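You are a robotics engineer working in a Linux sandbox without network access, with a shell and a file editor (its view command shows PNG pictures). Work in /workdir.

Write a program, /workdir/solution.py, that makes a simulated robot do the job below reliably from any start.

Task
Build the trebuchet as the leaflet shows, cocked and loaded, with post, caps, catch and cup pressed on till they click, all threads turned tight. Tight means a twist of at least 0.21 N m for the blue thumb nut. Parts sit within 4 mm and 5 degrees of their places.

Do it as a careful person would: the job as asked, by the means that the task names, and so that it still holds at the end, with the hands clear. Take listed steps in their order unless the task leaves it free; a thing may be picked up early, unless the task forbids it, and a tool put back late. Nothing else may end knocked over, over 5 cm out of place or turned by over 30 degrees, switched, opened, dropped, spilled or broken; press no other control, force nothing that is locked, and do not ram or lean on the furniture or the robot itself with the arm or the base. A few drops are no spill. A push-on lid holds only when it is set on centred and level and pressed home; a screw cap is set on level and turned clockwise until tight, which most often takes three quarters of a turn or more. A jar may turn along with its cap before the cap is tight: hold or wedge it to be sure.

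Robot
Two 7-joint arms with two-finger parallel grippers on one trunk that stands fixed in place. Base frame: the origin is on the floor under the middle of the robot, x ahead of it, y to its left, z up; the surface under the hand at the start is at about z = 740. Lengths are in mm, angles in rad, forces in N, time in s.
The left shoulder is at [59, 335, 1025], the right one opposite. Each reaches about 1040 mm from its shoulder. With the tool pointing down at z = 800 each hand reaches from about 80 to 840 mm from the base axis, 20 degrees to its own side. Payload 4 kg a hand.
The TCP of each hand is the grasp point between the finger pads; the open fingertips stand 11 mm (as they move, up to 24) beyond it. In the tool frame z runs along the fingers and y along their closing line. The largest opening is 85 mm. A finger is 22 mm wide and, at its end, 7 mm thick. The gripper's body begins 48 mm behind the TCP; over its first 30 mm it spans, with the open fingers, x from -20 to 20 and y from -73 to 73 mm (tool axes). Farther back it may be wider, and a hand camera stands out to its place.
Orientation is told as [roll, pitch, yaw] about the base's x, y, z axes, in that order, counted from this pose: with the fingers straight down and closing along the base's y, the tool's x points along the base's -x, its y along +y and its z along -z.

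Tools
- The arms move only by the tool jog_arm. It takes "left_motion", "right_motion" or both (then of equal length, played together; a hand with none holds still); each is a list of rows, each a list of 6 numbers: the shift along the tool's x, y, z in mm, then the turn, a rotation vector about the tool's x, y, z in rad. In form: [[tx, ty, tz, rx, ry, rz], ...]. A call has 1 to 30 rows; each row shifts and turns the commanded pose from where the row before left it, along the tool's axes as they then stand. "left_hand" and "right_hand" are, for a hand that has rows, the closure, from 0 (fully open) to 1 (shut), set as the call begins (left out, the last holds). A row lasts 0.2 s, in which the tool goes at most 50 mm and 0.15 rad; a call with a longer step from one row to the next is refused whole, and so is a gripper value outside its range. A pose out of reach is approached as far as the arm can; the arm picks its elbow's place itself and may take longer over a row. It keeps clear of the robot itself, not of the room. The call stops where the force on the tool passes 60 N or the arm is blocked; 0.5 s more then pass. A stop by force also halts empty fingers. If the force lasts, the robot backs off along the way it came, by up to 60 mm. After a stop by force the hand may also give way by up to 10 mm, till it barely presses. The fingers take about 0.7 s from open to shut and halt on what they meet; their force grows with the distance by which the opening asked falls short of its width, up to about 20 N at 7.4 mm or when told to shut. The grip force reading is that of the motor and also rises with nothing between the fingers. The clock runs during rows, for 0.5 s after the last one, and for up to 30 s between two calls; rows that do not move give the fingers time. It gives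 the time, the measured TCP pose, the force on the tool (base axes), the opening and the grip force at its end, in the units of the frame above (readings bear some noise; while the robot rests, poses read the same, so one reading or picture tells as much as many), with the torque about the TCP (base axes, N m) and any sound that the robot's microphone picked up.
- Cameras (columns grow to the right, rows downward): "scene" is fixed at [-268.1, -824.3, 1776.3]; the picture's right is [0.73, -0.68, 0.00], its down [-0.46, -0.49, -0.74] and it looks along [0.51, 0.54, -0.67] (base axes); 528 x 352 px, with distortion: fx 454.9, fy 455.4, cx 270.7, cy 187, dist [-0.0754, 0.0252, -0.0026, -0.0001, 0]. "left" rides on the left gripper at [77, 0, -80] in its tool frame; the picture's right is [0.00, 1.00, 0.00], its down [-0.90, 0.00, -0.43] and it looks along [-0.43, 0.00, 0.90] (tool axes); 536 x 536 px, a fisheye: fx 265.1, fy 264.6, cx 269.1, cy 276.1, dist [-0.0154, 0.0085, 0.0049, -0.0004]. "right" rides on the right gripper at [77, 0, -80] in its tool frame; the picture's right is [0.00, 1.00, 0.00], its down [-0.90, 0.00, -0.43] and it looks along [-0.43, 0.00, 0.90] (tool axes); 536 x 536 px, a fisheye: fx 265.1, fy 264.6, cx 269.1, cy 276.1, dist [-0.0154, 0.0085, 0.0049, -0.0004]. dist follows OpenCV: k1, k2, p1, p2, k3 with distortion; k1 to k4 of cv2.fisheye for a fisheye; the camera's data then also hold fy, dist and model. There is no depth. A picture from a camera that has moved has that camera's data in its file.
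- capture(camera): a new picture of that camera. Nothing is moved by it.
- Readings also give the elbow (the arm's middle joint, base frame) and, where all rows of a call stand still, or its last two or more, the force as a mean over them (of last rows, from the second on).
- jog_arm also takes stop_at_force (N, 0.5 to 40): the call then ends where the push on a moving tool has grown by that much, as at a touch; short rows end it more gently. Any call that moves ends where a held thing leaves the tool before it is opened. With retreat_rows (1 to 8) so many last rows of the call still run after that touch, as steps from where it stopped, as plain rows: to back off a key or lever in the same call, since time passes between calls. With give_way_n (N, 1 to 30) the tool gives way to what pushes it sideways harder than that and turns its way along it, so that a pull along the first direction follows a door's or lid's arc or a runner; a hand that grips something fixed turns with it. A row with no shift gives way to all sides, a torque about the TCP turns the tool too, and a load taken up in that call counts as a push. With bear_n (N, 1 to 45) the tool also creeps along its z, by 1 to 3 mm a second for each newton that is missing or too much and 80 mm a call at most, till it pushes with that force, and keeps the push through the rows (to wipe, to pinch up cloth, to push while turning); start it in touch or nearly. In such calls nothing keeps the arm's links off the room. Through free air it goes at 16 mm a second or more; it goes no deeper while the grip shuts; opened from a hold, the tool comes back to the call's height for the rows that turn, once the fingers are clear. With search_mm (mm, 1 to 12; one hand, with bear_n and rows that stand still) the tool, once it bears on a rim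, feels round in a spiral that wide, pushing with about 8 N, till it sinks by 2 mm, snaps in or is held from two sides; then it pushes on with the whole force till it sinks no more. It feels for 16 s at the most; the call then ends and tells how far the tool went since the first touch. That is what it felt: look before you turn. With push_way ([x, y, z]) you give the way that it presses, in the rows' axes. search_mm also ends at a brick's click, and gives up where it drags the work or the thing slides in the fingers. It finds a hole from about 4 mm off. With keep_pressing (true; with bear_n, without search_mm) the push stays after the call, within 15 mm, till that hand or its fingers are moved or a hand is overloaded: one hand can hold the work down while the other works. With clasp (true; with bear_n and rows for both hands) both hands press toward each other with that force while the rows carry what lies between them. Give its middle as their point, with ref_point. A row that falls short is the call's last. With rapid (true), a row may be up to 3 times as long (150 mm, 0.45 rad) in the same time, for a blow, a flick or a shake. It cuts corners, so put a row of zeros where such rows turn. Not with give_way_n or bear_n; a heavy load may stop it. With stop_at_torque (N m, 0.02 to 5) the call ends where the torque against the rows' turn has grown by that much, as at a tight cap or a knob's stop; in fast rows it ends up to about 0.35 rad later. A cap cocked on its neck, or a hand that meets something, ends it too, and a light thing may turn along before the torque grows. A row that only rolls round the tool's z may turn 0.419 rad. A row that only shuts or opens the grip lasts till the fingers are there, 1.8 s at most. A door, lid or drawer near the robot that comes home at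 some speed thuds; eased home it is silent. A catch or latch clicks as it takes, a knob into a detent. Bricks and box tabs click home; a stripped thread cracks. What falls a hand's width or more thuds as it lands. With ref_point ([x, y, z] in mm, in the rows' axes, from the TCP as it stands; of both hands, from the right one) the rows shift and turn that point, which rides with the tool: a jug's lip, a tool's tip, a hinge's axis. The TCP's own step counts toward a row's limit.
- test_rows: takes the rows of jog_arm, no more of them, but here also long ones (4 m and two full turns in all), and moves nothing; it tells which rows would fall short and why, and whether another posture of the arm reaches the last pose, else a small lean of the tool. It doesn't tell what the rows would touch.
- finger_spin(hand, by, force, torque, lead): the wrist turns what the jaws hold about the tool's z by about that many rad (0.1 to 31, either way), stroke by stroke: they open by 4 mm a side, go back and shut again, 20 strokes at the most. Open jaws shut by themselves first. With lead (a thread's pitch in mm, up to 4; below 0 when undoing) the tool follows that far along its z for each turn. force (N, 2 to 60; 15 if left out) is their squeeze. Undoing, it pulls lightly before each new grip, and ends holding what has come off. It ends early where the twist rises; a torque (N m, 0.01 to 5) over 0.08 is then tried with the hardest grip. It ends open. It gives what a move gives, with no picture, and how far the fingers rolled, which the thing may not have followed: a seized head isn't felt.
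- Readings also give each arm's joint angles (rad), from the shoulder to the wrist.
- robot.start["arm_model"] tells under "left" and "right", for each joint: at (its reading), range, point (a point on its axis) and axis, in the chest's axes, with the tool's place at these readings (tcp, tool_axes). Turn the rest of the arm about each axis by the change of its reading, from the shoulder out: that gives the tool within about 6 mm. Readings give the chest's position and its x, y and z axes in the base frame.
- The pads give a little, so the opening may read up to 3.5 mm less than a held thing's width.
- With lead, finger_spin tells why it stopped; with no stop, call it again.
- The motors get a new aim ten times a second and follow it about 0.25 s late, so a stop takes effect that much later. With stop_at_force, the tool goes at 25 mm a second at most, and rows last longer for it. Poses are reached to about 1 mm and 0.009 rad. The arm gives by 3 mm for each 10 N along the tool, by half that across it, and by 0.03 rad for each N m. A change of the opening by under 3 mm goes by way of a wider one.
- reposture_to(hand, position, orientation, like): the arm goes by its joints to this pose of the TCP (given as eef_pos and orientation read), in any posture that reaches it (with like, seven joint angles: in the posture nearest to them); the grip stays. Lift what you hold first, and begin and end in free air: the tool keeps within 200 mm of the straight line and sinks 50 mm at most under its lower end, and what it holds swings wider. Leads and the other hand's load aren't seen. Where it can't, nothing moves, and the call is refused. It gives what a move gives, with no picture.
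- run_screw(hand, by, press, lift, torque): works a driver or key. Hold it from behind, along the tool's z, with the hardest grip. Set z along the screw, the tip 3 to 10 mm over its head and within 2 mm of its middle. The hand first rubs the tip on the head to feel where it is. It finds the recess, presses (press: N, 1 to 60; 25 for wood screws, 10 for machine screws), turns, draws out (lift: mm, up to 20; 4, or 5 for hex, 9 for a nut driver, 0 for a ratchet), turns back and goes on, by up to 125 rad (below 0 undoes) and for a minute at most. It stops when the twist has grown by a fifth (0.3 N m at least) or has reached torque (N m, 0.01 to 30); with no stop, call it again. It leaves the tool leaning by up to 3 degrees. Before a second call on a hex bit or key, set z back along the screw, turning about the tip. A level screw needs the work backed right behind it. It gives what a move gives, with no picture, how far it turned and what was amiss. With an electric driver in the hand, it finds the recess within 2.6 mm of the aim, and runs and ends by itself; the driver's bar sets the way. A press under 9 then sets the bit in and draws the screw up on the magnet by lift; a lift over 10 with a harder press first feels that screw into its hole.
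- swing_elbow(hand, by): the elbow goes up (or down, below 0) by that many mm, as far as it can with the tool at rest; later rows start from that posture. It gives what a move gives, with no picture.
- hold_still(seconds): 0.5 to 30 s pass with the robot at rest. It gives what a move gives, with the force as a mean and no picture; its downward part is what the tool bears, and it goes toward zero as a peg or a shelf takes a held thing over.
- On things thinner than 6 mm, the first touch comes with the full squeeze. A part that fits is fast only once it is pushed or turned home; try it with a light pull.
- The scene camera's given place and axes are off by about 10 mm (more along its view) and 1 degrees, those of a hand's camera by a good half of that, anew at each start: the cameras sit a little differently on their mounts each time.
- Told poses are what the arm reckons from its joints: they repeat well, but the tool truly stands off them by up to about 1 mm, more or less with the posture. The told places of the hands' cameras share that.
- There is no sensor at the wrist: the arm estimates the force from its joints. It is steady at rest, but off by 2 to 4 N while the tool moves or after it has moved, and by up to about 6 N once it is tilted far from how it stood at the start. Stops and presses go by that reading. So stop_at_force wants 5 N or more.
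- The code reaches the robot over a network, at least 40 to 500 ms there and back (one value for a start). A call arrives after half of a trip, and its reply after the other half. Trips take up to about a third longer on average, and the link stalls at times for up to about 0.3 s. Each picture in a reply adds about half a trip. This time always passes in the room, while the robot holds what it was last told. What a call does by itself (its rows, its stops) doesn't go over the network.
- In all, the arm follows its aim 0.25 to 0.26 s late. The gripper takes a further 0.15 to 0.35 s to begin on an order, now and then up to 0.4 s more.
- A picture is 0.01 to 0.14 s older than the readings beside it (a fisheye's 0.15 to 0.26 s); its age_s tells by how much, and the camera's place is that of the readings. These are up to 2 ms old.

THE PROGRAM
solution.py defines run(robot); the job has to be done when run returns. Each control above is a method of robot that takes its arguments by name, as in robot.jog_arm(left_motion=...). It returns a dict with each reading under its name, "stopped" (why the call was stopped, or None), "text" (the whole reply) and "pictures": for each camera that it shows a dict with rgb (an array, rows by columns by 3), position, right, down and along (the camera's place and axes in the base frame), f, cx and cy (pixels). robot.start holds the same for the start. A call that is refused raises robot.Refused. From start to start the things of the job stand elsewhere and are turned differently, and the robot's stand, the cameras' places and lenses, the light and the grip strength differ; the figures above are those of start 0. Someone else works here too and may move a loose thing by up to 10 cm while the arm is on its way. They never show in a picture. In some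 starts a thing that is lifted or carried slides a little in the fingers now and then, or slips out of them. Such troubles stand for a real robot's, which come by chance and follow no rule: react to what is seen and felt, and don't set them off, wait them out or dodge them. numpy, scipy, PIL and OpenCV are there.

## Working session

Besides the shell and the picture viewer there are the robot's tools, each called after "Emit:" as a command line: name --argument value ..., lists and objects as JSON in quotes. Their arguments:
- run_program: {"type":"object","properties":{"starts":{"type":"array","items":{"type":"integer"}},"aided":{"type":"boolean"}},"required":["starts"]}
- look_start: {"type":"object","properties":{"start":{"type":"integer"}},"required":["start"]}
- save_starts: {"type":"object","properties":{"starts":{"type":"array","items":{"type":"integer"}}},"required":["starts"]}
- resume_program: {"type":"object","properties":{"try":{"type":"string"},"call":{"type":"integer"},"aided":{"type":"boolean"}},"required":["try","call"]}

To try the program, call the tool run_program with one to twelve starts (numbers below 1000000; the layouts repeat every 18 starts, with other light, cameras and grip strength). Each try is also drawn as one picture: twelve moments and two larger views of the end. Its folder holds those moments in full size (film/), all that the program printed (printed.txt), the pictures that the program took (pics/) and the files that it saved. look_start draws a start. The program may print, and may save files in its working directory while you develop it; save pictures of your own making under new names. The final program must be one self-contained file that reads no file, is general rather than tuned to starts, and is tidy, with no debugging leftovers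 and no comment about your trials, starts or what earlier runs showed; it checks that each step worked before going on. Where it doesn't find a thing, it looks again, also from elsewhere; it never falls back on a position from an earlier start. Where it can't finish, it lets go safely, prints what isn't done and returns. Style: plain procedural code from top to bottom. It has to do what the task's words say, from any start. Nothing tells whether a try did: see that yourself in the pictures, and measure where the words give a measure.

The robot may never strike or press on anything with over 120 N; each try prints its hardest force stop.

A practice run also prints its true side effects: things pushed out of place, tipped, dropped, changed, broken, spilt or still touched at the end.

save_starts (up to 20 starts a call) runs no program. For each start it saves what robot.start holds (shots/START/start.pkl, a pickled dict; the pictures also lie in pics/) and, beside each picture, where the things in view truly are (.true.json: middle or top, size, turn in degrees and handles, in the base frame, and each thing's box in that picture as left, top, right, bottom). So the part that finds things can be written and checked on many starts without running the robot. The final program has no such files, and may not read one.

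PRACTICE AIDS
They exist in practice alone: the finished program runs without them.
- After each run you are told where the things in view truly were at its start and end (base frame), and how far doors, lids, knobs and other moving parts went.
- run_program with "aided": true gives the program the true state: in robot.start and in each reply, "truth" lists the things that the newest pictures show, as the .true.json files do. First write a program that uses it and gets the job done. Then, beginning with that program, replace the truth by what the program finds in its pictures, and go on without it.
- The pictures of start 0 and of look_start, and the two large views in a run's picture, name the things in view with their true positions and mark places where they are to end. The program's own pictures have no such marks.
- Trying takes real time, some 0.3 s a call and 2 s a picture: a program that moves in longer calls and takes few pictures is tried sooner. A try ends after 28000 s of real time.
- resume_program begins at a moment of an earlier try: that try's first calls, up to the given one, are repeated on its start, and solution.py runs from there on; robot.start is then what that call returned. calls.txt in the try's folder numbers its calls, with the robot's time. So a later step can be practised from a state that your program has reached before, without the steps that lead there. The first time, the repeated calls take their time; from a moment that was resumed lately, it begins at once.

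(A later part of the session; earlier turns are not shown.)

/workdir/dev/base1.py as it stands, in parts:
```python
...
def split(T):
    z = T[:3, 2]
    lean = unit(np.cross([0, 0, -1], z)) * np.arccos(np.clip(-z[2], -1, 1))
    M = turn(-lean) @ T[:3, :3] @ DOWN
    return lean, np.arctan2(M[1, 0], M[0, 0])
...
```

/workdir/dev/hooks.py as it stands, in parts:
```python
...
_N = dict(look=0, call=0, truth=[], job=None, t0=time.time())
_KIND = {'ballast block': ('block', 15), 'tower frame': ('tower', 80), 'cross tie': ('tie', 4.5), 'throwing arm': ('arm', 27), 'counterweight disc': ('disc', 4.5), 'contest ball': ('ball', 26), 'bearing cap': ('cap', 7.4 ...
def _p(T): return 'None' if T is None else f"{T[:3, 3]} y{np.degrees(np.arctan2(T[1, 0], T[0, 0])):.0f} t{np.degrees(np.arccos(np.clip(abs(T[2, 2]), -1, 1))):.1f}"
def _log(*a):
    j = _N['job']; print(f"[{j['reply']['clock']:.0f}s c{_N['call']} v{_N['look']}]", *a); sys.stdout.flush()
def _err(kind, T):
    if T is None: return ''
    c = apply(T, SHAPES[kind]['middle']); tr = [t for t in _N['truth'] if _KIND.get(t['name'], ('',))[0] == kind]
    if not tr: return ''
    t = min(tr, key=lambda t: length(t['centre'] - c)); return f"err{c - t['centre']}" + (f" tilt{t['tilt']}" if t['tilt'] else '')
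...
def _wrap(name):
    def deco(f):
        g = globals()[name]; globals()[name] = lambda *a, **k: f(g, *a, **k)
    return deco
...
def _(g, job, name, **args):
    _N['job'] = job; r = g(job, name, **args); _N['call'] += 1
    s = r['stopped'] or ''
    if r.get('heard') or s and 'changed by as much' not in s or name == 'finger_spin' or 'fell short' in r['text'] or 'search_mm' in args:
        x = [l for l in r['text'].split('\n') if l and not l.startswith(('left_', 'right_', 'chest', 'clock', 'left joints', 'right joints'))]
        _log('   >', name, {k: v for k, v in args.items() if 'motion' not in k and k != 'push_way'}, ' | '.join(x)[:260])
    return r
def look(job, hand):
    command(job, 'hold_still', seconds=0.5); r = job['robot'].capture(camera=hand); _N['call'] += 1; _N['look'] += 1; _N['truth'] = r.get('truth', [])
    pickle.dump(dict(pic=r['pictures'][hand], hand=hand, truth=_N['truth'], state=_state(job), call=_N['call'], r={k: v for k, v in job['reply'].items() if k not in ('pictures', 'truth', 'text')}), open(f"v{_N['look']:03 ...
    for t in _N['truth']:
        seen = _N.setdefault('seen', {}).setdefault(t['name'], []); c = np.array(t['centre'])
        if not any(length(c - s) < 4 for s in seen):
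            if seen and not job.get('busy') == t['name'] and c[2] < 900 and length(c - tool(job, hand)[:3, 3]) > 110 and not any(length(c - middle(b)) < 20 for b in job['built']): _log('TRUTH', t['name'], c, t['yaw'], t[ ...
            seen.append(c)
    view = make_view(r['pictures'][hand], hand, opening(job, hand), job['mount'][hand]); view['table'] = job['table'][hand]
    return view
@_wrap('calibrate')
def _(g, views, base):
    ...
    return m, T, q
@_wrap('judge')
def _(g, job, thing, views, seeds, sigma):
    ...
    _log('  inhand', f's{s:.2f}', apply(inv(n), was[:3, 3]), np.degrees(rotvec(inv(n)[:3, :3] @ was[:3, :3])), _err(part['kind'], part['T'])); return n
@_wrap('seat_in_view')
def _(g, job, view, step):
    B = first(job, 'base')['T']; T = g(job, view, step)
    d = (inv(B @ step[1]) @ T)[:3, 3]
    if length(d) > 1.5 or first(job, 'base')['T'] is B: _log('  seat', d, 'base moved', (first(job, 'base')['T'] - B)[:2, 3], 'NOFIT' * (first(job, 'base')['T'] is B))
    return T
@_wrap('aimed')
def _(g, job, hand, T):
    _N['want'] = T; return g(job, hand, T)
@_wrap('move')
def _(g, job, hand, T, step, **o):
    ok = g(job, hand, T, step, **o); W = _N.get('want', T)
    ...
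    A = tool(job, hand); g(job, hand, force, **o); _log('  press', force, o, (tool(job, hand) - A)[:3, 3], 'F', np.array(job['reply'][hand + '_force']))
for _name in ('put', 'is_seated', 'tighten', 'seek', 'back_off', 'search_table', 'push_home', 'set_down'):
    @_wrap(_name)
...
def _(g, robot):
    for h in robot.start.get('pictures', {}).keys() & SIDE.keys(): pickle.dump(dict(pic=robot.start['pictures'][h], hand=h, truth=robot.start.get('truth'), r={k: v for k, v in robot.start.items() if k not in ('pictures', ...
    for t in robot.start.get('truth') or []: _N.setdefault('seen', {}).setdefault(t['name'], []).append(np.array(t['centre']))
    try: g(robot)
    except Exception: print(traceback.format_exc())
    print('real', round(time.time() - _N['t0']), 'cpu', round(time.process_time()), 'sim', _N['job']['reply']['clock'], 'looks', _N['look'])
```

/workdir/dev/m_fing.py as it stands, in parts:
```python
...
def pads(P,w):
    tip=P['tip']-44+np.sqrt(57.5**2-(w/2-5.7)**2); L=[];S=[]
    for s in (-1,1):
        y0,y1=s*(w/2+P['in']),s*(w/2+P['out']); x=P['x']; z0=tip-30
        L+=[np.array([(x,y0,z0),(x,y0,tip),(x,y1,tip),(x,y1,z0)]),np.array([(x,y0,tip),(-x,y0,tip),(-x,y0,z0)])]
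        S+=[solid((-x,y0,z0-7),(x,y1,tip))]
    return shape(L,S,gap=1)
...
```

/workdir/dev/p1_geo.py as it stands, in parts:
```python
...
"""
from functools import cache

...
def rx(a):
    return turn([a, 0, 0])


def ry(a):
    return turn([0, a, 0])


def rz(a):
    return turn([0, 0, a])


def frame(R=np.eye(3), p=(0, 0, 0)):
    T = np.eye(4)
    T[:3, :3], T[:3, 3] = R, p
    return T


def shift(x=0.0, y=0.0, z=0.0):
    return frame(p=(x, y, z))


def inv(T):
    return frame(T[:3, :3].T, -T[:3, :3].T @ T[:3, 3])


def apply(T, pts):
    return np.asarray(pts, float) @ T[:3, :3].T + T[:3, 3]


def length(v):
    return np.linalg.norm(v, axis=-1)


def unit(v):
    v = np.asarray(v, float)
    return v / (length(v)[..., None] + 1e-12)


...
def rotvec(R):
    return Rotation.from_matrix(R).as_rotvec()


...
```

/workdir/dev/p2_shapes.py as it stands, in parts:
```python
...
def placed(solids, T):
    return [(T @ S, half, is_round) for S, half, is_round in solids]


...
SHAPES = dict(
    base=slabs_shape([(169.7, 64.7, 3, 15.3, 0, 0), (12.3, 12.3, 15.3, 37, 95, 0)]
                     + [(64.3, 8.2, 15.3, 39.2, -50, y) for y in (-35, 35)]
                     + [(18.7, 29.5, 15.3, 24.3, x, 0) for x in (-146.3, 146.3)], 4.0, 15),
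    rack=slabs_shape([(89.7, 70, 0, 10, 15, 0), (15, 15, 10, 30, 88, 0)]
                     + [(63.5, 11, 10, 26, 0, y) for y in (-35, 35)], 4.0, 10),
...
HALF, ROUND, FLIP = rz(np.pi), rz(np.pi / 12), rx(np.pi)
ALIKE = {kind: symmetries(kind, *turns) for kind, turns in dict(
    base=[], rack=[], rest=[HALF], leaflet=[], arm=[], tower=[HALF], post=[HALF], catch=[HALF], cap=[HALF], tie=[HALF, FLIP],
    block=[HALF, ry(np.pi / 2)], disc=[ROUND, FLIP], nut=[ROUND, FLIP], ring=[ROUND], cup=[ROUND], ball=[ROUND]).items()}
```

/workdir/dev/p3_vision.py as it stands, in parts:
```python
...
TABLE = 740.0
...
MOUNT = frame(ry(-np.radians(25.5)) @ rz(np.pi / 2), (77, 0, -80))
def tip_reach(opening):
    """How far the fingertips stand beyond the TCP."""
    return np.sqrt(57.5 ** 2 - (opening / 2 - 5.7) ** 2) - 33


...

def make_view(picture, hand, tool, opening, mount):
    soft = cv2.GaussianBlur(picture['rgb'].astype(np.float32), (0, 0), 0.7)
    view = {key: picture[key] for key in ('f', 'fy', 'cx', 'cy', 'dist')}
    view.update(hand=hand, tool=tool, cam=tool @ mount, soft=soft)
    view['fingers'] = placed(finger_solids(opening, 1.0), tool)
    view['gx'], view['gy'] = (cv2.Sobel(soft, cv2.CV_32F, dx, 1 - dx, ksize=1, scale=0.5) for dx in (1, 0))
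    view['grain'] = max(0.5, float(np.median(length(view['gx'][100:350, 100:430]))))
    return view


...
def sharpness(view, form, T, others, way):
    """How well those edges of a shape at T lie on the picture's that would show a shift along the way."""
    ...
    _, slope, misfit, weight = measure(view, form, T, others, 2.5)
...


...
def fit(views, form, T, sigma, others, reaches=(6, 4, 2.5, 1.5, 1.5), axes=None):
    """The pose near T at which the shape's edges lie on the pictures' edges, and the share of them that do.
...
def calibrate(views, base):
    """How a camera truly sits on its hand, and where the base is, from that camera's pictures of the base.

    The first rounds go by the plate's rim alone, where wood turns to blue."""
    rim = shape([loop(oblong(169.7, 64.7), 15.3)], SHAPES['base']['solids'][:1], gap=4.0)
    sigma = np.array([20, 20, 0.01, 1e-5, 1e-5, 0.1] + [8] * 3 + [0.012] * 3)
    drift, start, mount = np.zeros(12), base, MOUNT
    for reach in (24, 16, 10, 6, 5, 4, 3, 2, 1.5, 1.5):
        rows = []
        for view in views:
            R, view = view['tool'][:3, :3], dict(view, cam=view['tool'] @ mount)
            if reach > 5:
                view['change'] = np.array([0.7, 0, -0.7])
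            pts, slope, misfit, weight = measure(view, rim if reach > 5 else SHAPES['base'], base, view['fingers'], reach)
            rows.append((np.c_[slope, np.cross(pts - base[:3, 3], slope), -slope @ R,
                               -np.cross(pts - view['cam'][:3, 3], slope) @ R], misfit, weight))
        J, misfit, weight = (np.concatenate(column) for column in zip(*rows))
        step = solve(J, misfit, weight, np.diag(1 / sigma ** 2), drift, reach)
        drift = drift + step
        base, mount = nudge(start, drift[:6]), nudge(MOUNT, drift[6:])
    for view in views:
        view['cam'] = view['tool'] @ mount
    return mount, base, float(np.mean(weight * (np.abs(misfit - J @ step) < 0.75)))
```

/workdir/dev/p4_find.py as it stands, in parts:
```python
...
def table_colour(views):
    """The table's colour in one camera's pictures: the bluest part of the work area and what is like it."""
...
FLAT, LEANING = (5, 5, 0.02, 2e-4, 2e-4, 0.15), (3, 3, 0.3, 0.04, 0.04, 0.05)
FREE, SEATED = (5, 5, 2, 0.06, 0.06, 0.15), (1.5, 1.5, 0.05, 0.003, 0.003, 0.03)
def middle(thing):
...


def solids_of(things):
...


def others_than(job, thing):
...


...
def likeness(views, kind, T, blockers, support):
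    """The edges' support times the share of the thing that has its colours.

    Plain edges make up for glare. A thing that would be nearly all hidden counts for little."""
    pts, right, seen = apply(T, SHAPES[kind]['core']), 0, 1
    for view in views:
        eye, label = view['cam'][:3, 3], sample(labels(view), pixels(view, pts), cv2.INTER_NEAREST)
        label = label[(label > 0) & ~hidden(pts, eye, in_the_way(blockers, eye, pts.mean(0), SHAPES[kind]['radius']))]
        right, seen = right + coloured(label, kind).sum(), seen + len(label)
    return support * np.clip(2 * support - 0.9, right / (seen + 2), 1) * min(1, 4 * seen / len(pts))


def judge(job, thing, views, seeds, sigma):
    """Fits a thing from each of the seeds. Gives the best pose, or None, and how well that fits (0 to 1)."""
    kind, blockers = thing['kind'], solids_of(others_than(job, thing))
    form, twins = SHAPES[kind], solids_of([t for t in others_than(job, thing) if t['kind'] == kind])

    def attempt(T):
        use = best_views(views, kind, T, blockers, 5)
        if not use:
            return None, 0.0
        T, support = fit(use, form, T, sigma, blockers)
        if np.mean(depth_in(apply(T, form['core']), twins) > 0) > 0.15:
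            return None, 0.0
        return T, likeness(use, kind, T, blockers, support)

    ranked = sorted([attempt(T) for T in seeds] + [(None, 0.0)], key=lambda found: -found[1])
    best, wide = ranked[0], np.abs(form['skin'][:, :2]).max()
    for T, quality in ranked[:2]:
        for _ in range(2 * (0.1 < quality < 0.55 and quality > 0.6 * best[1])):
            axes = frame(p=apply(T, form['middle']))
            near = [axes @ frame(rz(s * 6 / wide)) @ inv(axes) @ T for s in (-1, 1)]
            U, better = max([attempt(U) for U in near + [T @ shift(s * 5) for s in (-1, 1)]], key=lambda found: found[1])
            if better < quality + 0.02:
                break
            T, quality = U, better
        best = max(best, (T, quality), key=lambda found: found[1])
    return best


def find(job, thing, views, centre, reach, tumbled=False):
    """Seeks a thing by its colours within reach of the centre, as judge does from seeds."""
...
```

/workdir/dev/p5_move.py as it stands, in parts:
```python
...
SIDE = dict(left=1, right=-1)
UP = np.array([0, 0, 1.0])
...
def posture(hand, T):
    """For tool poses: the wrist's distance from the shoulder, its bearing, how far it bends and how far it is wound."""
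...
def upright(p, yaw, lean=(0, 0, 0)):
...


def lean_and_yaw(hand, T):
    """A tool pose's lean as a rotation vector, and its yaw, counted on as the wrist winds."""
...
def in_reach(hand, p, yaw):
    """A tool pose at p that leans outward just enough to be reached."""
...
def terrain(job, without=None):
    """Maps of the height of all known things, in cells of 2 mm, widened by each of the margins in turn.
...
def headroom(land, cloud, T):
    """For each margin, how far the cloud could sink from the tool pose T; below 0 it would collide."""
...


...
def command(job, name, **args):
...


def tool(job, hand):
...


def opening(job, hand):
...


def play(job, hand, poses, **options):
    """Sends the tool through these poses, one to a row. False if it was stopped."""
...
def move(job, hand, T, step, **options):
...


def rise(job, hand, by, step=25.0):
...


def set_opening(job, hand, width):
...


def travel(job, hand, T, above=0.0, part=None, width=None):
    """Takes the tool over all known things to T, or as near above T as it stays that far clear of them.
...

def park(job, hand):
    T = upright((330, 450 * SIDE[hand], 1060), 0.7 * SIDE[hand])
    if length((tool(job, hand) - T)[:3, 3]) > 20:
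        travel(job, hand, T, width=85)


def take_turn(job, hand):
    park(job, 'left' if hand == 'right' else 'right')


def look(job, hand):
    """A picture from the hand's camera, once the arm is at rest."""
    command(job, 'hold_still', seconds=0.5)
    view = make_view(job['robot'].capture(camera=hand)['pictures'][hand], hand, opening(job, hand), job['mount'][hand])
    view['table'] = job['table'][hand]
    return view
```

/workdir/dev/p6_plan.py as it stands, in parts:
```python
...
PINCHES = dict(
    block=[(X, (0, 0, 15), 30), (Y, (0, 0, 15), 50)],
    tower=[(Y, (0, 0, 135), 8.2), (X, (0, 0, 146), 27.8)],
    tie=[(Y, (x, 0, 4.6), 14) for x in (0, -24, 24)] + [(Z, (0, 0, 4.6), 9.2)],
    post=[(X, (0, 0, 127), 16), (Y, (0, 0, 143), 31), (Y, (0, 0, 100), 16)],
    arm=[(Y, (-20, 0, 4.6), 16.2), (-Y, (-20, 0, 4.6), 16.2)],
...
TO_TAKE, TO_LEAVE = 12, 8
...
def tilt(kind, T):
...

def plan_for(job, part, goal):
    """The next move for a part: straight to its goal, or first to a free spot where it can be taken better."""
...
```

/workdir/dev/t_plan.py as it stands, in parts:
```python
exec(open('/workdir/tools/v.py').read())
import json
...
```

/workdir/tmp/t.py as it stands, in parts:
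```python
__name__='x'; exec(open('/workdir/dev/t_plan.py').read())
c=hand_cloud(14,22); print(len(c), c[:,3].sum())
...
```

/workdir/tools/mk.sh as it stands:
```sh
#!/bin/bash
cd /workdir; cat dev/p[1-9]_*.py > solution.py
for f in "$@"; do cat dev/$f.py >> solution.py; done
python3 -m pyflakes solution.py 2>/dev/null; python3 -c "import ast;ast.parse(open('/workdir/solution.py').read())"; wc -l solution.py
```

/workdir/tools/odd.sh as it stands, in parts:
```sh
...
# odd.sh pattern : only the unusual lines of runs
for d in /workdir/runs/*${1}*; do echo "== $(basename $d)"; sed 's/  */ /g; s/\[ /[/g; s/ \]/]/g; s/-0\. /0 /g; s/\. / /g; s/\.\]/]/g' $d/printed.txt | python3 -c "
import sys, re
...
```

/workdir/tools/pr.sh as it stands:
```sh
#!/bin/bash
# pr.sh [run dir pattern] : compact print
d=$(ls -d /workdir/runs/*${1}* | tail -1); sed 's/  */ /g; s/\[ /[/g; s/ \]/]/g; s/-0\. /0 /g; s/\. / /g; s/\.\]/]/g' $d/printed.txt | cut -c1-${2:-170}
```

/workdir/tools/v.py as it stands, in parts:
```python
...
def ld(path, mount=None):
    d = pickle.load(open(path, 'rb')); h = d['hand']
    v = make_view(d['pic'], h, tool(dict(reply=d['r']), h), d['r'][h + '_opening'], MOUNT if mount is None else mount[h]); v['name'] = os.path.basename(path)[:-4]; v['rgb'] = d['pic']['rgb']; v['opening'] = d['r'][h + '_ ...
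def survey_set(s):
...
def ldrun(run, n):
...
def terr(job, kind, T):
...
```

```bash
cd /workdir; cp -r dev dev_029; python3 - <<'E'
p='/workdir/dev/p5_move.py'; s=open(p).read()
s=s.replace('''def park(job, hand):
    T = upright((330, 450 * SIDE[hand], 1060), 0.7 * SIDE[hand])
    if length((tool(job, hand) - T)[:3, 3]) > 20:
        travel(job, hand, T, width=85)
''','''def park(job, hand):
    """Takes a hand up and aside. A shoulder that is turned over backward, and so soon meets its limit, is righted there."""
    T = upright((330, 450 * SIDE[hand], 1060), 0.7 * SIDE[hand])
    if length((tool(job, hand) - T)[:3, 3]) > 20 and travel(job, hand, T, width=85):
        reply = job['reply']
        if reply[hand + '_joint angles'][1] < -0.2 or abs(reply[hand + '_joint angles'][0]) > 2.1:
            with suppress(job['robot'].Refused):
                command(job, 'reposture_to', hand=hand, position=reply[hand + '_eef_pos'],
                        orientation=reply[hand + '_orientation'], like=[-0.4, 0.1, 0, 1.8, 0, 1.3, 2.8])
            job['aim'][hand] = tool(job, hand)
''')
old=s[s.index('def look(job, hand):'):]
s=s.replace(old,'''def look(job, hand):
    """A picture from the hand's camera, once the arm is at rest."""
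    command(job, 'hold_still', seconds=0.5)
    picture = job['robot'].capture(camera=hand)['pictures'][hand]
    return dict(make_view(picture, tool(job, hand), opening(job, hand), job['mount'][hand]), table=job['table'].get(hand))


''')
open(p,'w').write(s)
p='/workdir/dev/p3_vision.py'; s=open(p).read()
s=s.replace("def make_view(picture, hand, tool,","def make_view(picture, tool,").replace("view.update(hand=hand, tool=tool,","view.update(tool=tool,"); open(p,'w').write(s)
p='/workdir/tools/v.py'; s=open(p).read()
s=s.replace("make_view(d['pic'], h, tool(","make_view(d['pic'], tool(").replace("v['rgb'] = d['pic']['rgb'];","v['rgb'] = d['pic']['rgb']; v['hand'] = h;"); open(p,'w').write(s)
p='/workdir/dev/p1_geo.py'; s=open(p).read()
s=s.replace("from functools import cache","from contextlib import suppress\nfrom functools import cache"); open(p,'w').write(s)
p='/workdir/dev/p6_plan.py'; s=open(p).read()
s=s.replace("tower=[(Y, (0, 0, 135), 8.2), (X, (0, 0, 146), 27.8)],","tower=[(X, (0, 0, 139), 27.8)],"); open(p,'w').write(s)
E
cat > dev/p7_job.py <<'E'
# ---------------------------------------------------------------- looking round
# Stations for the camera: x and y from the base (y toward the hand's own side), z, and the hand's yaw in degrees.
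OUTLOOKS = [(-60, 370, 1010, 30), (-70, 110, 990, 0), (-40, 90, 985, 90), (30, 340, 1020, 130), (-70, 150, 1000, 180)]
CLOSE_UPS = [(-20, 30, 830, 180), (20, 30, 830, 0)]
STOCK = ('base leaflet rack tower tower post arm rest ball cup catch cap cap tie tie nut block block disc disc disc '
         'ring').split()
WORK_AREA = (330, 580)
GOOD = 0.3


def first(job, kind):
    return next(t for t in job['things'] if t['kind'] == kind)


def unbuilt(job):
    return [t for t in job['things'] if not any(t is part for part in job['built'])]


def tour(job, hand, centre, stations):
    take_turn(job, hand)
    views, s = [], SIDE[hand]
    for x, y, z, yaw in stations:
        travel(job, hand, in_reach(hand, (centre[0] + x, centre[1] + s * y, z), s * np.radians(yaw)), above=20, width=85)
        views.append(look(job, hand))
    return views


def look_everywhere(job):
    return [view for hand in SIDE for view in tour(job, hand, first(job, 'base')['T'][:2, 3], OUTLOOKS)]


def look_round(job, hand, centre, z):
    """Three views of a place from different sides, with the tool at that height."""
    take_turn(job, hand)
    rise(job, hand, max(0, z - job['aim'][hand][2, 3]))
    views, bearing = [], np.arctan2(centre[1] - 335 * SIDE[hand], centre[0] - 59)
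    for winding in (0.7, 2.7, 4.7)[::1 if posture(hand, job['aim'][hand])[3] < 2.7 else -1]:
        travel(job, hand, in_reach(hand, (centre[0], centre[1], z), bearing + SIDE[hand] * winding), above=40, width=85)
        views.append(look(job, hand))
    return views


def search_table(job, thing, views):
    """Seeks a thing all over the work area, first where and how it is likeliest to be."""
    kind, centre, near = thing['kind'], first(job, 'base')['T'][:2, 3], dict(tower='rack', rest='arm').get(thing['kind'])
    near = first(job, near)['T'] if near else None
    T, quality = None, 0.0
    if kind == 'leaflet':
        T, quality = find(job, thing, views, centre + (300, 0), (120, 200))
    elif kind == 'tower' and near is not None:
        seeds = [near @ frame(rx(lean), (0, y, 10)) for y in (-35, 35) for lean in np.arange(-3, 4) * 0.05]
        T, quality = judge(job, thing, views, seeds, LEANING)
    elif kind == 'rest' and near is not None:
        T, quality = find(job, thing, views, near[:2, 3], (110, 110))
    for tumbled in (False, True)[:1 + (kind in PINCHES)]:
        if quality < GOOD + 0.1 * tumbled and kind != 'rest':
            T, quality = max((T, quality), find(job, thing, views, centre, WORK_AREA, tumbled), key=merit)
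    thing['T'] = T if quality > GOOD - 0.1 * (kind not in PINCHES) else None


def seek(job, thing, centre):
    """Looks for a thing that is not where it was: round the centre, then over the whole table."""
    thing['T'] = None
    views = look_round(job, 'left' if centre[1] > 0 else 'right', centre, 950)
    T, quality = find(job, thing, views, centre, (150, 150), tumbled=True)
    if quality > GOOD + 0.1:
        thing['T'] = T
    else:
        search_table(job, thing, views + look_everywhere(job))


def spot_base(job, views, centre):
    """Learns how the table's colour looks to each camera, and gives the base's rough pose, or None."""
    for hand in SIDE:
        job['table'][hand] = table_colour(views[hand])
        for view in views[hand]:
            view['table'] = job['table'][hand]
    T, quality = find(job, first(job, 'base'), views['left'] + views['right'], centre, (220, 300))
    return T if quality > 0.08 else None


def learn_mount(job, hand, views, seeds, least):
    """Learns from its views of the base how a hand's camera sits. Gives the edges' support, or 0 if under the least."""
    support, mount, T = max([calibrate(views, T) for T in seeds], key=lambda found: found[0])
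    if support < least:
        return 0.0
    job['mount'][hand], first(job, 'base')['T'] = mount, T
    for view in views:
        view['cam'] = view['tool'] @ mount
    return support


def survey(job):
    """Finds the base, the cameras' places and all other things. It begins anew if the views of the base disagree."""
    base, centre, pictures = first(job, 'base'), np.array([550.0, 0]), job['robot'].start['pictures']
    T = spot_base(job, {hand: [make_view(pictures[hand], tool(job, hand), opening(job, hand), MOUNT)] for hand in SIDE}, centre)
    park(job, 'left')
    for _ in range(4):
        centre = centre if T is None else T[:2, 3]
        views = {hand: tour(job, hand, centre, OUTLOOKS) for hand in SIDE}
        for thing in job['things']:
            thing['T'] = None
        T = spot_base(job, views, centre)
        support = {hand: T is not None and learn_mount(job, hand, views[hand], [T, T @ frame(HALF)], 0.45) for hand in SIDE}
        if not all(support.values()):
            continue
        for thing in job['things'][1:]:
            search_table(job, thing, views['left'] + views['right'])
        job['hull'] = cv2.convexHull(np.array([middle(t)[:2] for t in others_than(job, None)], np.float32))
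        if all(learn_mount(job, hand, views[hand] + tour(job, hand, base['T'][:2, 3], CLOSE_UPS), [base['T']],
                           support[hand] - 0.1) for hand in ('right', 'left')):
            return True
    return False


def base_in_view(job, view, T=None):
    """Whether the view shows the base at T or where it was. If so its pose is renewed, with all that is built on it."""
    base, form = first(job, 'base'), SHAPES['base']
    T = base['T'] if T is None else T
    blockers = solids_of([t for t in unbuilt(job) if t is not base and t['T'] is not None])
    blockers += placed(solids_of(job['built']), T @ inv(base['T']))
    T = fit([view], form, T, (3, 3, 0.3, 5e-4, 5e-4, 0.02), blockers)[0]
    if min(sharpness(view, form, T, blockers, T[:3, i]) for i in (0, 1)) < 0.48:
        return False
    change = frame(rz(np.arctan2(T[1, 0], T[0, 0])), (T[0, 3], T[1, 3], TABLE)) @ inv(base['T'])
    for thing in [base] + job['built']:
        thing['T'] = change @ thing['T']
    return True


def seek_base(job, hand):
    """Finds the base anew, in case it has been moved."""
    base = first(job, 'base')
    views = look_round(job, hand, base['T'][:2, 3], max([900] + [middle(part)[2] + 130 for part in job['built']]))
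    T, _ = find(dict(job, things=unbuilt(job)), base, views, base['T'][:2, 3], (140, 140))
    if T is not None:
        T = T if T[:2, 0] @ base['T'][:2, 0] > 0 else T @ frame(HALF)
        any(base_in_view(job, view, T) for view in views)


# ---------------------------------------------------------------- taking a part
BACK = shift(z=-60)


def aimed(job, hand, T):
    """What to ask for so that the tool, which stands a little off its aim, comes to T."""
    now, aim = tool(job, hand), job['aim'][hand]
    return frame(aim[:3, :3] @ now[:3, :3].T @ T[:3, :3], T[:3, 3] + (aim - now)[:3, 3])


def arrived(job, hand):
    miss = inv(job['aim'][hand]) @ tool(job, hand)
    return length(miss[:3, 3]) < 5 and length(rotvec(miss[:3, :3])) < 0.04


def holds(job, hand, width):
    return abs(opening(job, hand) - width + 0.5) < min(4.0, 0.45 * width)


def let_go(job, hand, width):
    set_opening(job, hand, width)
    move(job, hand, job['aim'][hand] @ shift(z=-15), 5)
    move(job, hand, job['aim'][hand] @ shift(z=-45), 15)
    job['held'] = None


def back_off(job, hand, tried):
    """Withdraws from a tool pose that didn't work, and notes it."""
    job['failed'][hand].append(tried)
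    job['aim'][hand] = tool(job, hand)
    move(job, hand, job['aim'][hand] @ shift(z=-40), 12)
    return False


def take(job, part, plan):
    """Takes a part up as planned. False if it is not in the hand, and has to be planned for anew."""
    hand, grip, width, kind = plan['hand'], plan['reach'], plan['width'], part['kind']
    sigma = LEANING if kind in ('tower', 'arm') or 0.03 < tilt(kind, part['T']) < 1.5 else FLAT
    part['T'] = plan['start']
    take_turn(job, hand)
    if not (travel(job, hand, part['T'] @ grip @ BACK, above=8, width=width + TO_TAKE) and arrived(job, hand)):
        return back_off(job, hand, part['T'] @ grip)
    views = [look(job, hand)]
    T, quality = judge(job, part, views, [part['T']], sigma)
    if quality < 0.45:
        T, quality = max((T, quality + 0.05), find(job, part, views, middle(part), (110, 110)), key=merit)
    if quality < GOOD + 0.05:
        job['failed'][hand].append(part['T'] @ grip)
        seek(job, part, middle(part))
        return False
    change, part['T'] = inv(part['T'] @ grip) @ T @ grip, T
    if length(change[:3, 3]) > 6 or length(rotvec(change[:3, :3])) > 0.12:
        return False

    target = aimed(job, hand, part['T'] @ grip)
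    move(job, hand, target @ BACK, 12)
    move(job, hand, target, 5, stop_at_force=8)
    if length((tool(job, hand) - part['T'] @ grip)[:3, 3]) > 3.5:
        return back_off(job, hand, part['T'] @ grip)
    views.append(look(job, hand))
    blockers = solids_of(others_than(job, part))
    T, _ = fit(views, SHAPES[kind], part['T'], sigma, blockers, (4, 2.5, 1.5, 1.5))
    if likeness(views[1:], kind, T, blockers, fit(views[1:], SHAPES[kind], T, sigma, blockers, (1.5,))[1]) < 0.2:
        return back_off(job, hand, part['T'] @ grip)
    part['T'] = T
    if abs((inv(tool(job, hand)) @ T @ grip)[1, 3]) > 1.2:
        move(job, hand, aimed(job, hand, T @ grip), 2, stop_at_force=8)
    set_opening(job, hand, 0)
    command(job, 'hold_still', seconds=0.5)

    off, closing = inv(grip) @ inv(T) @ tool(job, hand), tool(job, hand)[:3, 1]
    part['grip'] = plan['grip'] @ frame(ry(rotvec(off[:3, :3])[1]), off[:3, 3] * (1, 0, 1))
    job['held'] = plan
    if holds(job, hand, width):
        move(job, hand, shift(*20 * unit(UP - closing * closing[2])) @ job['aim'][hand], 2.5)
    if not holds(job, hand, width):
        job['failed'][hand].append(T @ grip)
        let_go(job, hand, width + TO_TAKE)
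    return job['held'] is not None


def see_in_hand(job, part, view):
    """The grip on a held part as it is now; the part may have slid down or swung between the pads."""
    form, here = SHAPES[part['kind']], view['tool']
    down, axes, T = -unit(UP - here[:3, 1] * here[2, 1]), here @ shift(z=15), here @ inv(part['grip'])
    blockers = solids_of(others_than(job, part))

    def attempt(T):
        return fit([view], form, T, (0.3, 0.6, 0.5, 0.02, 0.006, 0.02), blockers, (4, 2.5, 1.5, 1.5), axes)

    slides = np.arange(-2, 25, 0.5)
    scores = [sharpness(view, form, shift(*d * down) @ T, blockers, down) - 0.005 * d for d in slides]
    T, support = attempt(shift(*slides[np.argmax(scores)] * down) @ T)
    for _ in range(8):
        near = [frame(R(s * a / form['radius'])) for s in (-1, 1) for R, a in ((ry, 2), (ry, 5), (rx, 2))]
        near += [shift(s * 2) for s in (-1, 1)] + [shift(z=s * 2) for s in (-1, 1)]
        better = max([attempt(axes @ D @ inv(axes) @ T) for D in near], key=merit)
        if better[1] < support + (0.03 if support < 0.55 else 0.12):
            break
        T, support = better
    part['T'] = T
    return inv(T) @ here


# ---------------------------------------------------------------- putting a part in its place
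# The leaflet's steps: the part, its place on the base, and the number of the step whose part it sits on.
STEPS = [
    ('block', shift(146.3, 0, 15.2), None), ('block', shift(-146.3, 0, 15.2), None),
    ('tower', shift(-50, 35, 15.2), None), ('tower', shift(-50, -35, 15.2), None),
    ('tie', frame(rz(np.pi / 2), (-101.2, 0, 45)), None), ('tie', frame(rz(np.pi / 2), (1.2, 0, 45)), None),
    ('post', shift(95, 0, 15.2), None),
    ('arm', shift(15, 0, 160.3), None),
    ('catch', shift(95, 0, 160), 6), ('cap', shift(-50, 35, 165), 2), ('cap', shift(-50, -35, 165), 3),
    ('disc', shift(-115, 0, 172.7), 7), ('disc', shift(-115, 0, 181.7), 7), ('disc', shift(-115, 0, 190.7), 7),
    ('nut', shift(-115, 0, 207.2), 7),
    ('cup', shift(150.3, 0, 169.3), 7),
    ('ball', shift(150.3, 0, 188), 15)]
CLICKS = ('post', 'catch', 'cap', 'cup')
NUT_HOME = ('nut', shift(-115, 0, 199.8), 7)


def seat_in_view(job, view, step):
    """Where a step's part belongs, going by the base and by what it sits on as this view shows that."""
    _, place, on = step
    base = first(job, 'base')['T']
    seat = base @ place
    if on is None:
        return seat
    under, start = job['built'][on], base @ STEPS[on][1]
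    form = SHAPES[under['kind']]
    near = length(apply(start, form['pts']) - seat[:3, 3]) < 50
    form = dict(form, pts=form['pts'][near], tan=form['tan'][near],
                rods=[rod for rod in form['rods'] if length(apply(start, rod[0]) - seat[:3, 3]) < 50])
    T, support = fit([view], form, start, (1.5, 1.5, 0.02, 1e-4, 1e-4, 1e-4), solids_of(others_than(job, under)),
                     (4, 2.5, 1.5, 1.5))
    return shift(*(T - start)[:3, 3]) @ seat if support > 0.3 else seat


def line_up(job, part, plan, step, height):
    """Brings the held part to that height right over its goal. Gives the tool's pose with the part at the goal.

    Gives None if the part is lost or hangs too crooked, or if the base is not where it was."""
    hand = plan['hand']
    alike = step and inv(first(job, 'base')['T'] @ step[1]) @ plan['goal']
    for _ in range(3):
        view = look(job, hand)
        if not holds(job, hand, plan['width']):
            return None
        grip = see_in_hand(job, part, view)
        if step:
            if not base_in_view(job, view) or length(rotvec((inv(grip) @ plan['grip'])[:3, :3])) > 0.3:
                return None
            plan['goal'] = seat_in_view(job, view, step) @ alike
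        target = aimed(job, hand, plan['goal'] @ grip)
        way = (shift(z=height) @ target - job['aim'][hand])[:3, 3]
        move(job, hand, shift(z=height + max(0, -way[2] - 25)) @ target, 8)
        if length(way[:2]) < 5 and way[2] > -40:
            break
    return plan['goal'] @ grip


def press(job, hand, force, **options):
    job['aim'][hand] = tool(job, hand)
    play(job, hand, [job['aim'][hand]] * 4, bear_n=force, push_way=(-job['aim'][hand][2, :3]).tolist(), **options)


def press_in(job, hand, seated, rim, clicks, feel_round):
    """Presses a part that has touched down on toward the tool pose seated, and gives the height that is left.

    From the height rim upward the part has not entered its place; it is then not pressed hard."""
    def high():
        return (tool(job, hand) - seated)[2, 3]

    def home():
        return 'snap' in job['heard'] if clicks else high() < 1.5

    if not home():
        press(job, hand, 8)
    if feel_round and not home() and high() > rim:
        press(job, hand, 8, search_mm=3)
    if clicks and not home():
        press(job, hand, 13)
    if clicks and not home() and high() < rim:
        press(job, hand, 17)
    return high()


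def put(job, part, plan, step=None):
    """Carries the held part to its goal, lowers it and lets it go. False if it doesn't get there."""
    hand, width, skin = plan['hand'], plan['width'], SHAPES[part['kind']]['skin']
    entry = max(0, -headroom(terrain(job, part), np.c_[skin, np.zeros(len(skin))], plan['goal'])[1])
    if not (travel(job, hand, shift(z=entry + 24) @ plan['goal'] @ part['grip'], part=part) and arrived(job, hand)):
        return False
    job['heard'] = ''
    for tries in range(4):
        seated = line_up(job, part, plan, step, entry + 12)
        if seated is None:
            return False
        slid = max(0, (seated - plan['goal'] @ part['grip'])[2, 3])
        move(job, hand, shift(z=-slid - 2) @ aimed(job, hand, seated), 2.5, stop_at_force=6)
        if not holds(job, hand, width):
            return False
        high = press_in(job, hand, seated, max(2.5, entry - 3 - slid), step and part['kind'] in CLICKS, step and tries > 0)
        if 'snap' in job['heard'] or high < 2.5 or high + slid < (entry - 3) / (1 if tries else 3):
            part['T'] = shift(z=max(high, 0)) @ plan['goal']
            let_go(job, hand, width + TO_LEAVE)
            return True
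        rise(job, hand, max(entry + 16 - high, 6), 4)
    return False


def set_down(job):
    """Lowers what a hand still holds till it touches something, and lets it go there."""
    if job['held']:
        hand, width = job['held']['hand'], job['held']['width']
        if holds(job, hand, width):
            move(job, hand, shift(z=TABLE - job['aim'][hand][2, 3]) @ job['aim'][hand], 5, stop_at_force=6)
        let_go(job, hand, width + TO_LEAVE)


def push_home(job, hand, part):
    """Presses a part down with the shut fingertips till it clicks."""
    top = apply(part['T'], (0, 0, np.ptp(SHAPES[part['kind']]['skin'][:, 2])))
    travel(job, hand, in_reach(hand, top + 6 * UP, lean_and_yaw(hand, job['aim'][hand])[1]) @ shift(z=-tip_reach(0)), width=0)
    for force in (10, 20, 30):
        if 'snap' not in job['heard']:
            press(job, hand, force)
    rise(job, hand, 60, 12)


def perches(kind, seat):
    """Poses in which a part may have stuck on the way into its seat: too high, or aslant."""
    skin = SHAPES[kind]['skin']
    slants = [seat @ frame(R(a)) for R in (rx, ry) for a in (-0.25, -0.12, 0.12, 0.25)]
    return ([shift(z=z) @ seat for z in (0, 5, 10, 17)]
            + [shift(z=apply(seat, skin)[:, 2].min() - apply(T, skin)[:, 2].min()) @ T for T in slants])


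def is_seated(job, hand, part, step, felt):
    """Looks whether a part that has been let go sits in its place; unless it was felt to, also from another side.

    If it doesn't, its pose is what the views show, or None."""
    kind, views = part['kind'], [look(job, hand)]
    base_in_view(job, views[0])
    seat = max(seat_in_view(job, views[0], step) @ ALIKE[kind], key=lambda T: np.trace(T[:3, :3].T @ part['T'][:3, :3]))

    def in_place(T):
        off = middle(dict(part, T=T)) - middle(dict(part, T=seat))
        return off[2] < 2.5 and length(off[:2]) < 4

    T, quality = judge(job, part, views, [seat], SEATED)
    if not (felt and quality > GOOD and in_place(T)):
        winding, yaw = posture(hand, job['aim'][hand])[3], lean_and_yaw(hand, job['aim'][hand])[1]
        yaw += SIDE[hand] * np.sign(2.7 - winding) * 1.4
        travel(job, hand, in_reach(hand, seat[:3, 3] + SHAPES[kind]['middle'] + 60 * UP, yaw), above=20, width=85)
        views.append(look(job, hand))
        T, quality = judge(job, part, views, [seat], SEATED)
        T, quality = max((T, quality + 0.05), judge(job, part, views, [part['T']] + perches(kind, seat), FREE), key=merit)
        if quality < GOOD + 0.12 * (not felt) or not in_place(T):
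            part['T'] = T if quality > GOOD + 0.05 else None
            return False
    part['T'] = first(job, 'base')['T'] @ step[1]
    return True


def tighten(job, nut):
    """Turns the nut down the stud till it is tight. The twist pushes the arm aside, so the fingers then centre it."""
    width = PINCHES['nut'][0][2]
    hand = min(SIDE, key=lambda h: posture(h, upright(nut['T'][:3, 3] + 20 * UP, 0))[0])
    take_turn(job, hand)
    for _ in range(3):
        base = first(job, 'base')['T']
        target = min([upright(nut['T'][:3, 3] + (tip_reach(width) + 2.5) * UP, np.arctan2(base[1, 0], base[0, 0]) + yaw)
                      for yaw in (0, np.pi)], key=lambda T: abs(posture(hand, T)[3] - 2.7))
        travel(job, hand, target @ shift(z=-35), above=8, width=width + TO_TAKE)
        if not base_in_view(job, look(job, hand)):
            seek_base(job, hand)
            continue
        target[:2, 3] = (first(job, 'base')['T'] @ NUT_HOME[1])[:2, 3]
        move(job, hand, aimed(job, hand, target), 5, stop_at_force=8)
        turned, rises = 0.0, 0
        while rises < 2 and turned < 60:
            reply = command(job, 'finger_spin', hand=hand, by=3.0 if rises else 20.0, force=60 if rises else 20, lead=1.25,
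                            torque=0.29 if rises else 0.25)
            turned += reply['fingers rolled'] + 0.3
            rises = rises + 1 if 'rose' in str(reply['stopped']) else 0
        job['aim'][hand] = tool(job, hand)
        sunk = shift(z=(job['aim'][hand] - target)[2, 3])
        nut['T'] = sunk @ nut['T']
        move(job, hand, sunk @ target, 5)
        move(job, hand, aimed(job, hand, sunk @ target), 5)
        set_opening(job, hand, 0)
        let_go(job, hand, width + TO_TAKE)
        if is_seated(job, hand, nut, NUT_HOME, 30 < turned < 45) and rises == 2:
            return True
        if nut['T'] is None:
            break
    return False


# ---------------------------------------------------------------- the job
def next_move(job, step):
    """The loose part that is easiest to bring to the step's place and the plan for it, or twice None."""
    loose = [t for t in unbuilt(job) if t['kind'] == step[0]]
    if all(t['T'] is None for t in loose):
        search_table(job, loose[0], look_everywhere(job))
    plans = [(t, plan_for(job, t, first(job, 'base')['T'] @ step[1])) for t in loose if t['T'] is not None]
    return min(plans, key=lambda pair: pair[1]['cost'], default=(None, None))


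def mount_part(job, part, plan, step):
    """Brings the held part to where the plan says, or else back. True if it then sits in the step's place."""
    hand, start, clicks = plan['hand'], part['T'], part['kind'] in CLICKS
    down = put(job, part, plan, step if plan['final'] else None)
    if not down and holds(job, hand, plan['width']):
        job['failed'][hand].append(plan['goal'] @ plan['grip'])
        if put(job, part, dict(plan, goal=start)):
            seek_base(job, hand)
            return False
    if down and not plan['final']:
        part['detours'] += 1
        return False
    centre = tool(job, hand)[:3, 3]
    set_down(job)
    if plan['final'] and length((centre - plan['goal'][:3, 3])[:2]) < 60:
        part['T'] = part['T'] if down else plan['goal']
        seated = is_seated(job, hand, part, step, down and (part['T'] - plan['goal'])[2, 3] < 3.5)
        if clicks and 'snap' not in job['heard'] and part['T'] is not None and (down or seated):
            push_home(job, hand, part)
            seated = is_seated(job, hand, part, step, 'snap' in job['heard'])
        if seated or part['T'] is not None:
            return seated
    seek(job, part, centre)
    return False


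def build(job, step):
    """Does one step of the leaflet. False if it can't be done."""
    misses = 0
    for _ in range(14):
        part, plan = next_move(job, step)
        if part is None:
            return False
        if plan['hand'] and take(job, part, plan):
            if mount_part(job, part, plan, step):
                job['built'].append(part)
                return part['kind'] != 'nut' or tighten(job, part)
            continue
        misses += 1
        if part['T'] is not None and (misses % 3 == 0 or not plan['hand']):
            seek(job, part, middle(part))
    return False


def run(robot):
    job = dict(robot=robot, reply=robot.start, heard='', held=None, built=[], table={}, mount=dict(left=MOUNT, right=MOUNT),
               failed=dict(left=[], right=[]), things=[dict(kind=kind, T=None, detours=0) for kind in STOCK])
    job['aim'] = {hand: tool(job, hand) for hand in SIDE}
    done = 0
    try:
        if survey(job):
            while done < len(STEPS) and build(job, STEPS[done]):
                done += 1
    except robot.Refused as refusal:
        print('The robot refused a call:', refusal)
    with suppress(robot.Refused):
        set_down(job)
        for hand in SIDE:
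            park(job, hand)
    print('Not done: ' + ', '.join(step[0] for step in STEPS[done:]) if done < len(STEPS) else 'The trebuchet is built.')
E
python3 - <<'E'
p='/workdir/dev/p3_vision.py'; s=open(p).read()
s=s.replace('''    for view in views:
        view['cam'] = view['tool'] @ mount
    return mount, base, float(np.mean(weight * (np.abs(misfit - J @ step) < 0.75)))''','''    return float(np.mean(weight * (np.abs(misfit - J @ step) < 0.75))), mount, base''')
s=s.replace('''    """How a camera truly sits on its hand, and where the base is, from that camera's pictures of the base.

    The first rounds''','''    """From one camera's pictures of the base: the edges' support, how the camera truly sits, and where the base is.

    The first rounds''')
open(p,'w').write(s)
p='/workdir/dev/p4_find.py'; s=open(p).read()
s=s.replace("key=lambda found: found[1])","key=merit)").replace("key=lambda found: -found[1])","key=merit, reverse=True)")
s=s.replace("def judge(job,","def merit(found):\n    return found[1]\n\n\ndef judge(job,")
open(p,'w').write(s)
E
grep -n "merit" dev/p4_find.py; cat dev/t_plan.py | head -40
```

```text
204:def merit(found):
222:    ranked = sorted([attempt(T) for T in seeds] + [(None, 0.0)], key=merit, reverse=True)
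228:            U, better = max([attempt(U) for U in near + [T @ shift(s * 5) for s in (-1, 1)]], key=merit)
232:        best = max(best, (T, quality), key=merit)
exec(open('/workdir/tools/v.py').read())
import json
def layout(s):
    th = {}
    for c in ('scene', 'left', 'right'):
        for t in json.load(open(f'/workdir/shots/{s}/pics/000_{c}.true.json'))['things']: th[t['name'], tuple(t['centre'])] = t
    things = [dict(kind=k, T=T, detours=0) for k, T in true_things(th.values())]
    job = dict(things=things, built=[], failed=dict(left=[], right=[])); B = first(job, 'base')['T']
    tw = [t['T'] for t in things if t['kind'] == 'tower']
    things.append(dict(kind='rack', T=pose(*(tw[0] + tw[-1])[:2, 3] / 2, 740, yawof(tw[0])))); things.append(dict(kind='leaflet', T=pose(B[0, 3] + 210, B[1, 3], 740)))
    for k, p in (('nut', (B[0, 3] + 40, -470)), ('cup', (B[0, 3] - 60, -540))):
        if not any(t['kind'] == k for t in things): things.append(dict(kind=k, T=pose(*p, 740), detours=0))
    job['hull'] = cv2.convexHull(np.array([middle(t)[:2] for t in things], np.float32)); return job
if __name__ == '__main__':
  for s in map(int, sys.argv[1:]):
    job = layout(s); B = first(job, 'base')['T']; out = []; t0 = time.time()
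    for kind, place, on, clicks in STEPS:
        for _ in range(4):
            loose = [t for t in job['things'] if t['kind'] == kind and not any(t is b for b in job['built'])]
            if not loose: part = dict(kind=kind); job['things'].append(part); break
            plan, part = min([(plan_for(job, t, B @ place), t) for t in loose], key=lambda p: p[0]['cost'])
            if not plan['hand']: out.append(f'{kind} NONE!!!'); break
            P = plan['start'] @ plan['reach']; tipz = apply(plan['grip'], (0, 0, tip_reach(plan['width'])))[2]
            out.append(f"{kind}{'' if plan['final'] else '>>'} {plan['hand'][0]}{plan['cost']:.1f} w{plan['width']:.0f} t{tipz:.0f}" + (f" L{np.degrees(np.arccos(-P[2, 2])):.0f}" if P[2, 2] > -0.99 else '') + (' askew' if np.abs(plan['reach'] - plan['grip']).max() > 0.01 else ''))
            if plan['final']: break
            part['T'] = plan['goal']; part['detours'] += 1
        part['T'] = B @ place; job['built'].append(part)
    print(s, f'{time.time() - t0:.0f}s', '; '.join(out))
```

```bash
cd /workdir; python3 - <<'E'
p='/workdir/dev/p7_job.py'; s=open(p).read()
s=s.replace('''    take_turn(job, hand)
    rise(job, hand, max(0, z - job['aim'][hand][2, 3]))
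''','''    for either in SIDE:
        rise(job, either, max(0, z - job['aim'][either][2, 3]))
    take_turn(job, hand)
'''); open(p,'w').write(s)
p='/workdir/dev/hooks.py'; s=open(p).read()
s=s.replace("""print(f"[{j['reply']['clock']:.0f}s c{_N['call']} v{_N['look']}]", *a); sys.stdout.flush()""","""print(f"[{j['reply']['clock']:.0f}s c{_N['call']} v{_N['look']}]", *a, file=_LOG); _LOG.flush()""")
s=s.replace("_KIND = {","_LOG = open('log.txt', 'w')\n_KIND = {",1)
s=s.replace("""    view = make_view(r['pictures'][hand], hand, opening(job, hand), job['mount'][hand]); view['table'] = job['table'][hand]
""","""    view = make_view(r['pictures'][hand], tool(job, hand), opening(job, hand), job['mount'][hand]); view['table'] = job['table'].get(hand)
""")
old=s[s.index("@_wrap('calibrate')"):s.index("@_wrap('judge')")]
s=s.replace(old,'''@_wrap('learn_mount')
def _(g, job, hand, views, seeds, least):
    q = g(job, hand, views, seeds, least); m = job['mount'][hand]
    _log('cal', hand, len(views), round(q, 2), 'REVIEW' * (not q), m[:3, 3] - MOUNT[:3, 3], np.degrees(rotvec(m[:3, :3] @ MOUNT[:3, :3].T)), _p(first(job, 'base')['T']))
    return q
''')
old=s[s.index("@_wrap('seat_in_view')"):s.index("@_wrap('aimed')")]
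s=s.replace(old,'''@_wrap('seat_in_view')
def _(g, job, view, step):
    T = g(job, view, step); d = (inv(first(job, 'base')['T'] @ step[1]) @ T)[:3, 3]
    if length(d) > 1.5: _log('  seat', d)
    return T
@_wrap('base_in_view')
def _(g, job, view, T=None):
    B = first(job, 'base')['T']; ok = g(job, view, T); d = (first(job, 'base')['T'] - B)[:2, 3]
    if not ok or length(d) > 1.5: _log('  base', d if ok else 'NOFIT', _err('base', first(job, 'base')['T']))
    return ok
''')
s=s.replace("('put', 'is_seated', 'tighten', 'seek', 'back_off', 'search_table', 'push_home', 'set_down')","('put', 'is_seated', 'tighten', 'seek', 'back_off', 'seek_base', 'push_home')")
s=s.replace("    except Exception: print(traceback.format_exc())","    except Exception: print(traceback.format_exc()); _log(traceback.format_exc())\n    _log('real built', len(_N['job']['built']))")
s=s.replace("name == 'finger_spin'","name in ('finger_spin', 'reposture_to')")
open(p,'w').write(s)
for f in ('pr.sh','odd.sh'):
    p='/workdir/tools/'+f; s=open(p).read(); s=s.replace('$d/printed.txt','$(ls $d/log.txt 2>/dev/null || echo $d/printed.txt)').replace("crack|","crack|reposture|"); open(p,'w').write(s)
p='/workdir/dev/t_plan.py'; s=open(p).read(); s=s.replace("kind, place, on, clicks in","kind, place, on in"); open(p,'w').write(s)
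E
tools/mk.sh hooks; (python3 dev/t_plan.py 0 1 2 3 4 5 6 7 8 > /tmp/p1.txt & python3 dev/t_plan.py 9 10 11 12 13 14 15 16 17 > /tmp/p2.txt; wait); cat /tmp/p1.txt /tmp/p2.txt | sed 's/; /\n/g' | grep -E "^[0-9]|tower|NONE|>>|post" | sed 's/^\([0-9]* [0-9]*s\).*/\n\1/' | tr '\n' ';' | sed 's/;;/\n/g'
cat > dev/t_survey.py <<'E'
exec(open('/workdir/tools/v.py').read())
for run in sys.argv[1:]:
    JV=[ldrun(run,n) for n in range(1,11)]; job=ldrun(run,11)[0]; V=[v for j,v in JV]; truth={}
    for j,v in JV:
        for t in j['truth']: truth[t['name'],tuple(t['centre'])]=t
    job['truth']=list(truth.values())
    for t in job['things']: t['T']=None
    views={h:[v for v in V if v['hand']==h] for h in SIDE}; t0=time.time()
    for v in V: v['cam']=v['tool']@MOUNT
    T=spot_base(job,views,np.array([550.,0])); o=[f'{learn_mount(job,h,views[h],[T,T@frame(HALF)],0.45):.2f}' for h in SIDE]
    for t in job['things'][1:]:
        search_table(job,t,V)
        if t['T'] is None: o.append(t['kind']+' NONE'); continue
        e=terr(job,t['kind'],t['T'])
        if e is not None and length(e)>3: o.append(f"{t['kind']} {np.round(e)} at {np.round(middle(t))}")
    print(run,f'{time.time()-t0:.0f}s',o)
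E
```

```text
1678 solution.py
;0 17s;tower l0.1 w28 t125;tower l0.1 w28 t125;tie>> l9.7 w14 t5 L15;post l0.0 w16 t113
1 12s;tower l0.1 w28 t125;tower l0.1 w28 t125;post r0.0 w16 t113
2 13s;tower l0.1 w28 t125;tower l0.1 w28 t125;post l0.3 w16 t113 L15
3 10s;tower l0.1 w28 t125;tower l0.4 w28 t125 L15;post r0.0 w16 t113
4 10s;tower l0.1 w28 t125;tower l0.1 w28 t125;post r0.0 w16 t113
5 10s;tower l1.0 w28 t125 L15;tower l1.0 w28 t130 L15;post l1.3 w16 t115 L30
6 12s;tower l0.4 w28 t125 L15;tower l0.4 w28 t125 L15;post l0.3 w16 t113 L15
7 14s;tower l0.4 w28 t125 L15;tower l0.4 w28 t125 L15;tie>> r8.5 w14 t2;post r0.3 w16 t113 L15
8 8s;tower l0.1 w28 t125;tower l0.1 w28 t125;post l0.0 w16 t113
9 9s;tower l0.1 w28 t125;tower l0.1 w28 t125;post l1.1 w31 t129 L15
10 15s;tower l0.4 w28 t125;tower l0.1 w28 t125;post l0.4 w16 t113 L15
11 12s;tower l0.1 w28 t125;tower l0.1 w28 t125;post l0.0 w16 t113
12 10s;tower l0.1 w28 t125;tower l0.1 w28 t125;post l0.3 w16 t113 L15
13 12s;tower l0.1 w28 t125;tower l0.1 w28 t125;post l0.3 w16 t113 L15
14 12s;tower l0.4 w28 t125;tower l0.1 w28 t125;post r0.0 w16 t113
15 10s;tower l0.4 w28 t125 L15;tower l0.1 w28 t125;post r0.7 w16 t113 L15
16 9s;tower l0.1 w28 t125;tower l0.1 w28 t125;post l0.3 w16 t113 L15
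17 8s;tower l0.4 w28 t125 L15;tower l0.4 w28 t125 L15;post l0.7 w16 t113 L15;
```

```bash
cd /workdir; (python3 dev/t_survey.py 029_start{37,38,39,40,43,44} 028_start{0,23} > /tmp/p1.txt 2>&1 & python3 dev/t_survey.py 029_start{45,46,47,48,49,50} 028_start{24,33} > /tmp/p2.txt 2>&1; wait); cat /tmp/p1.txt /tmp/p2.txt
```

```text
029_start37 45s ['0.77', '0.77']
029_start38 43s ['0.78', '0.79']
029_start39 38s ['0.81', '0.79']
029_start40 41s ['0.80', '0.81']
029_start43 35s ['0.77', '0.75']
029_start44 41s ['0.78', '0.76']
028_start0 48s ['0.77', '0.78']
028_start23 40s ['0.83', '0.68']
029_start45 42s ['0.76', '0.82']
029_start46 40s ['0.79', '0.78']
029_start47 41s ['0.73', '0.80', 'arm [-1.  1.  3.] at [636.  78. 781.]']
029_start48 40s ['0.79', '0.81']
029_start49 38s ['0.79', '0.76']
029_start50 40s ['0.75', '0.77']
028_start24 45s ['0.79', '0.80']
028_start33 47s ['0.74', '0.71']
```

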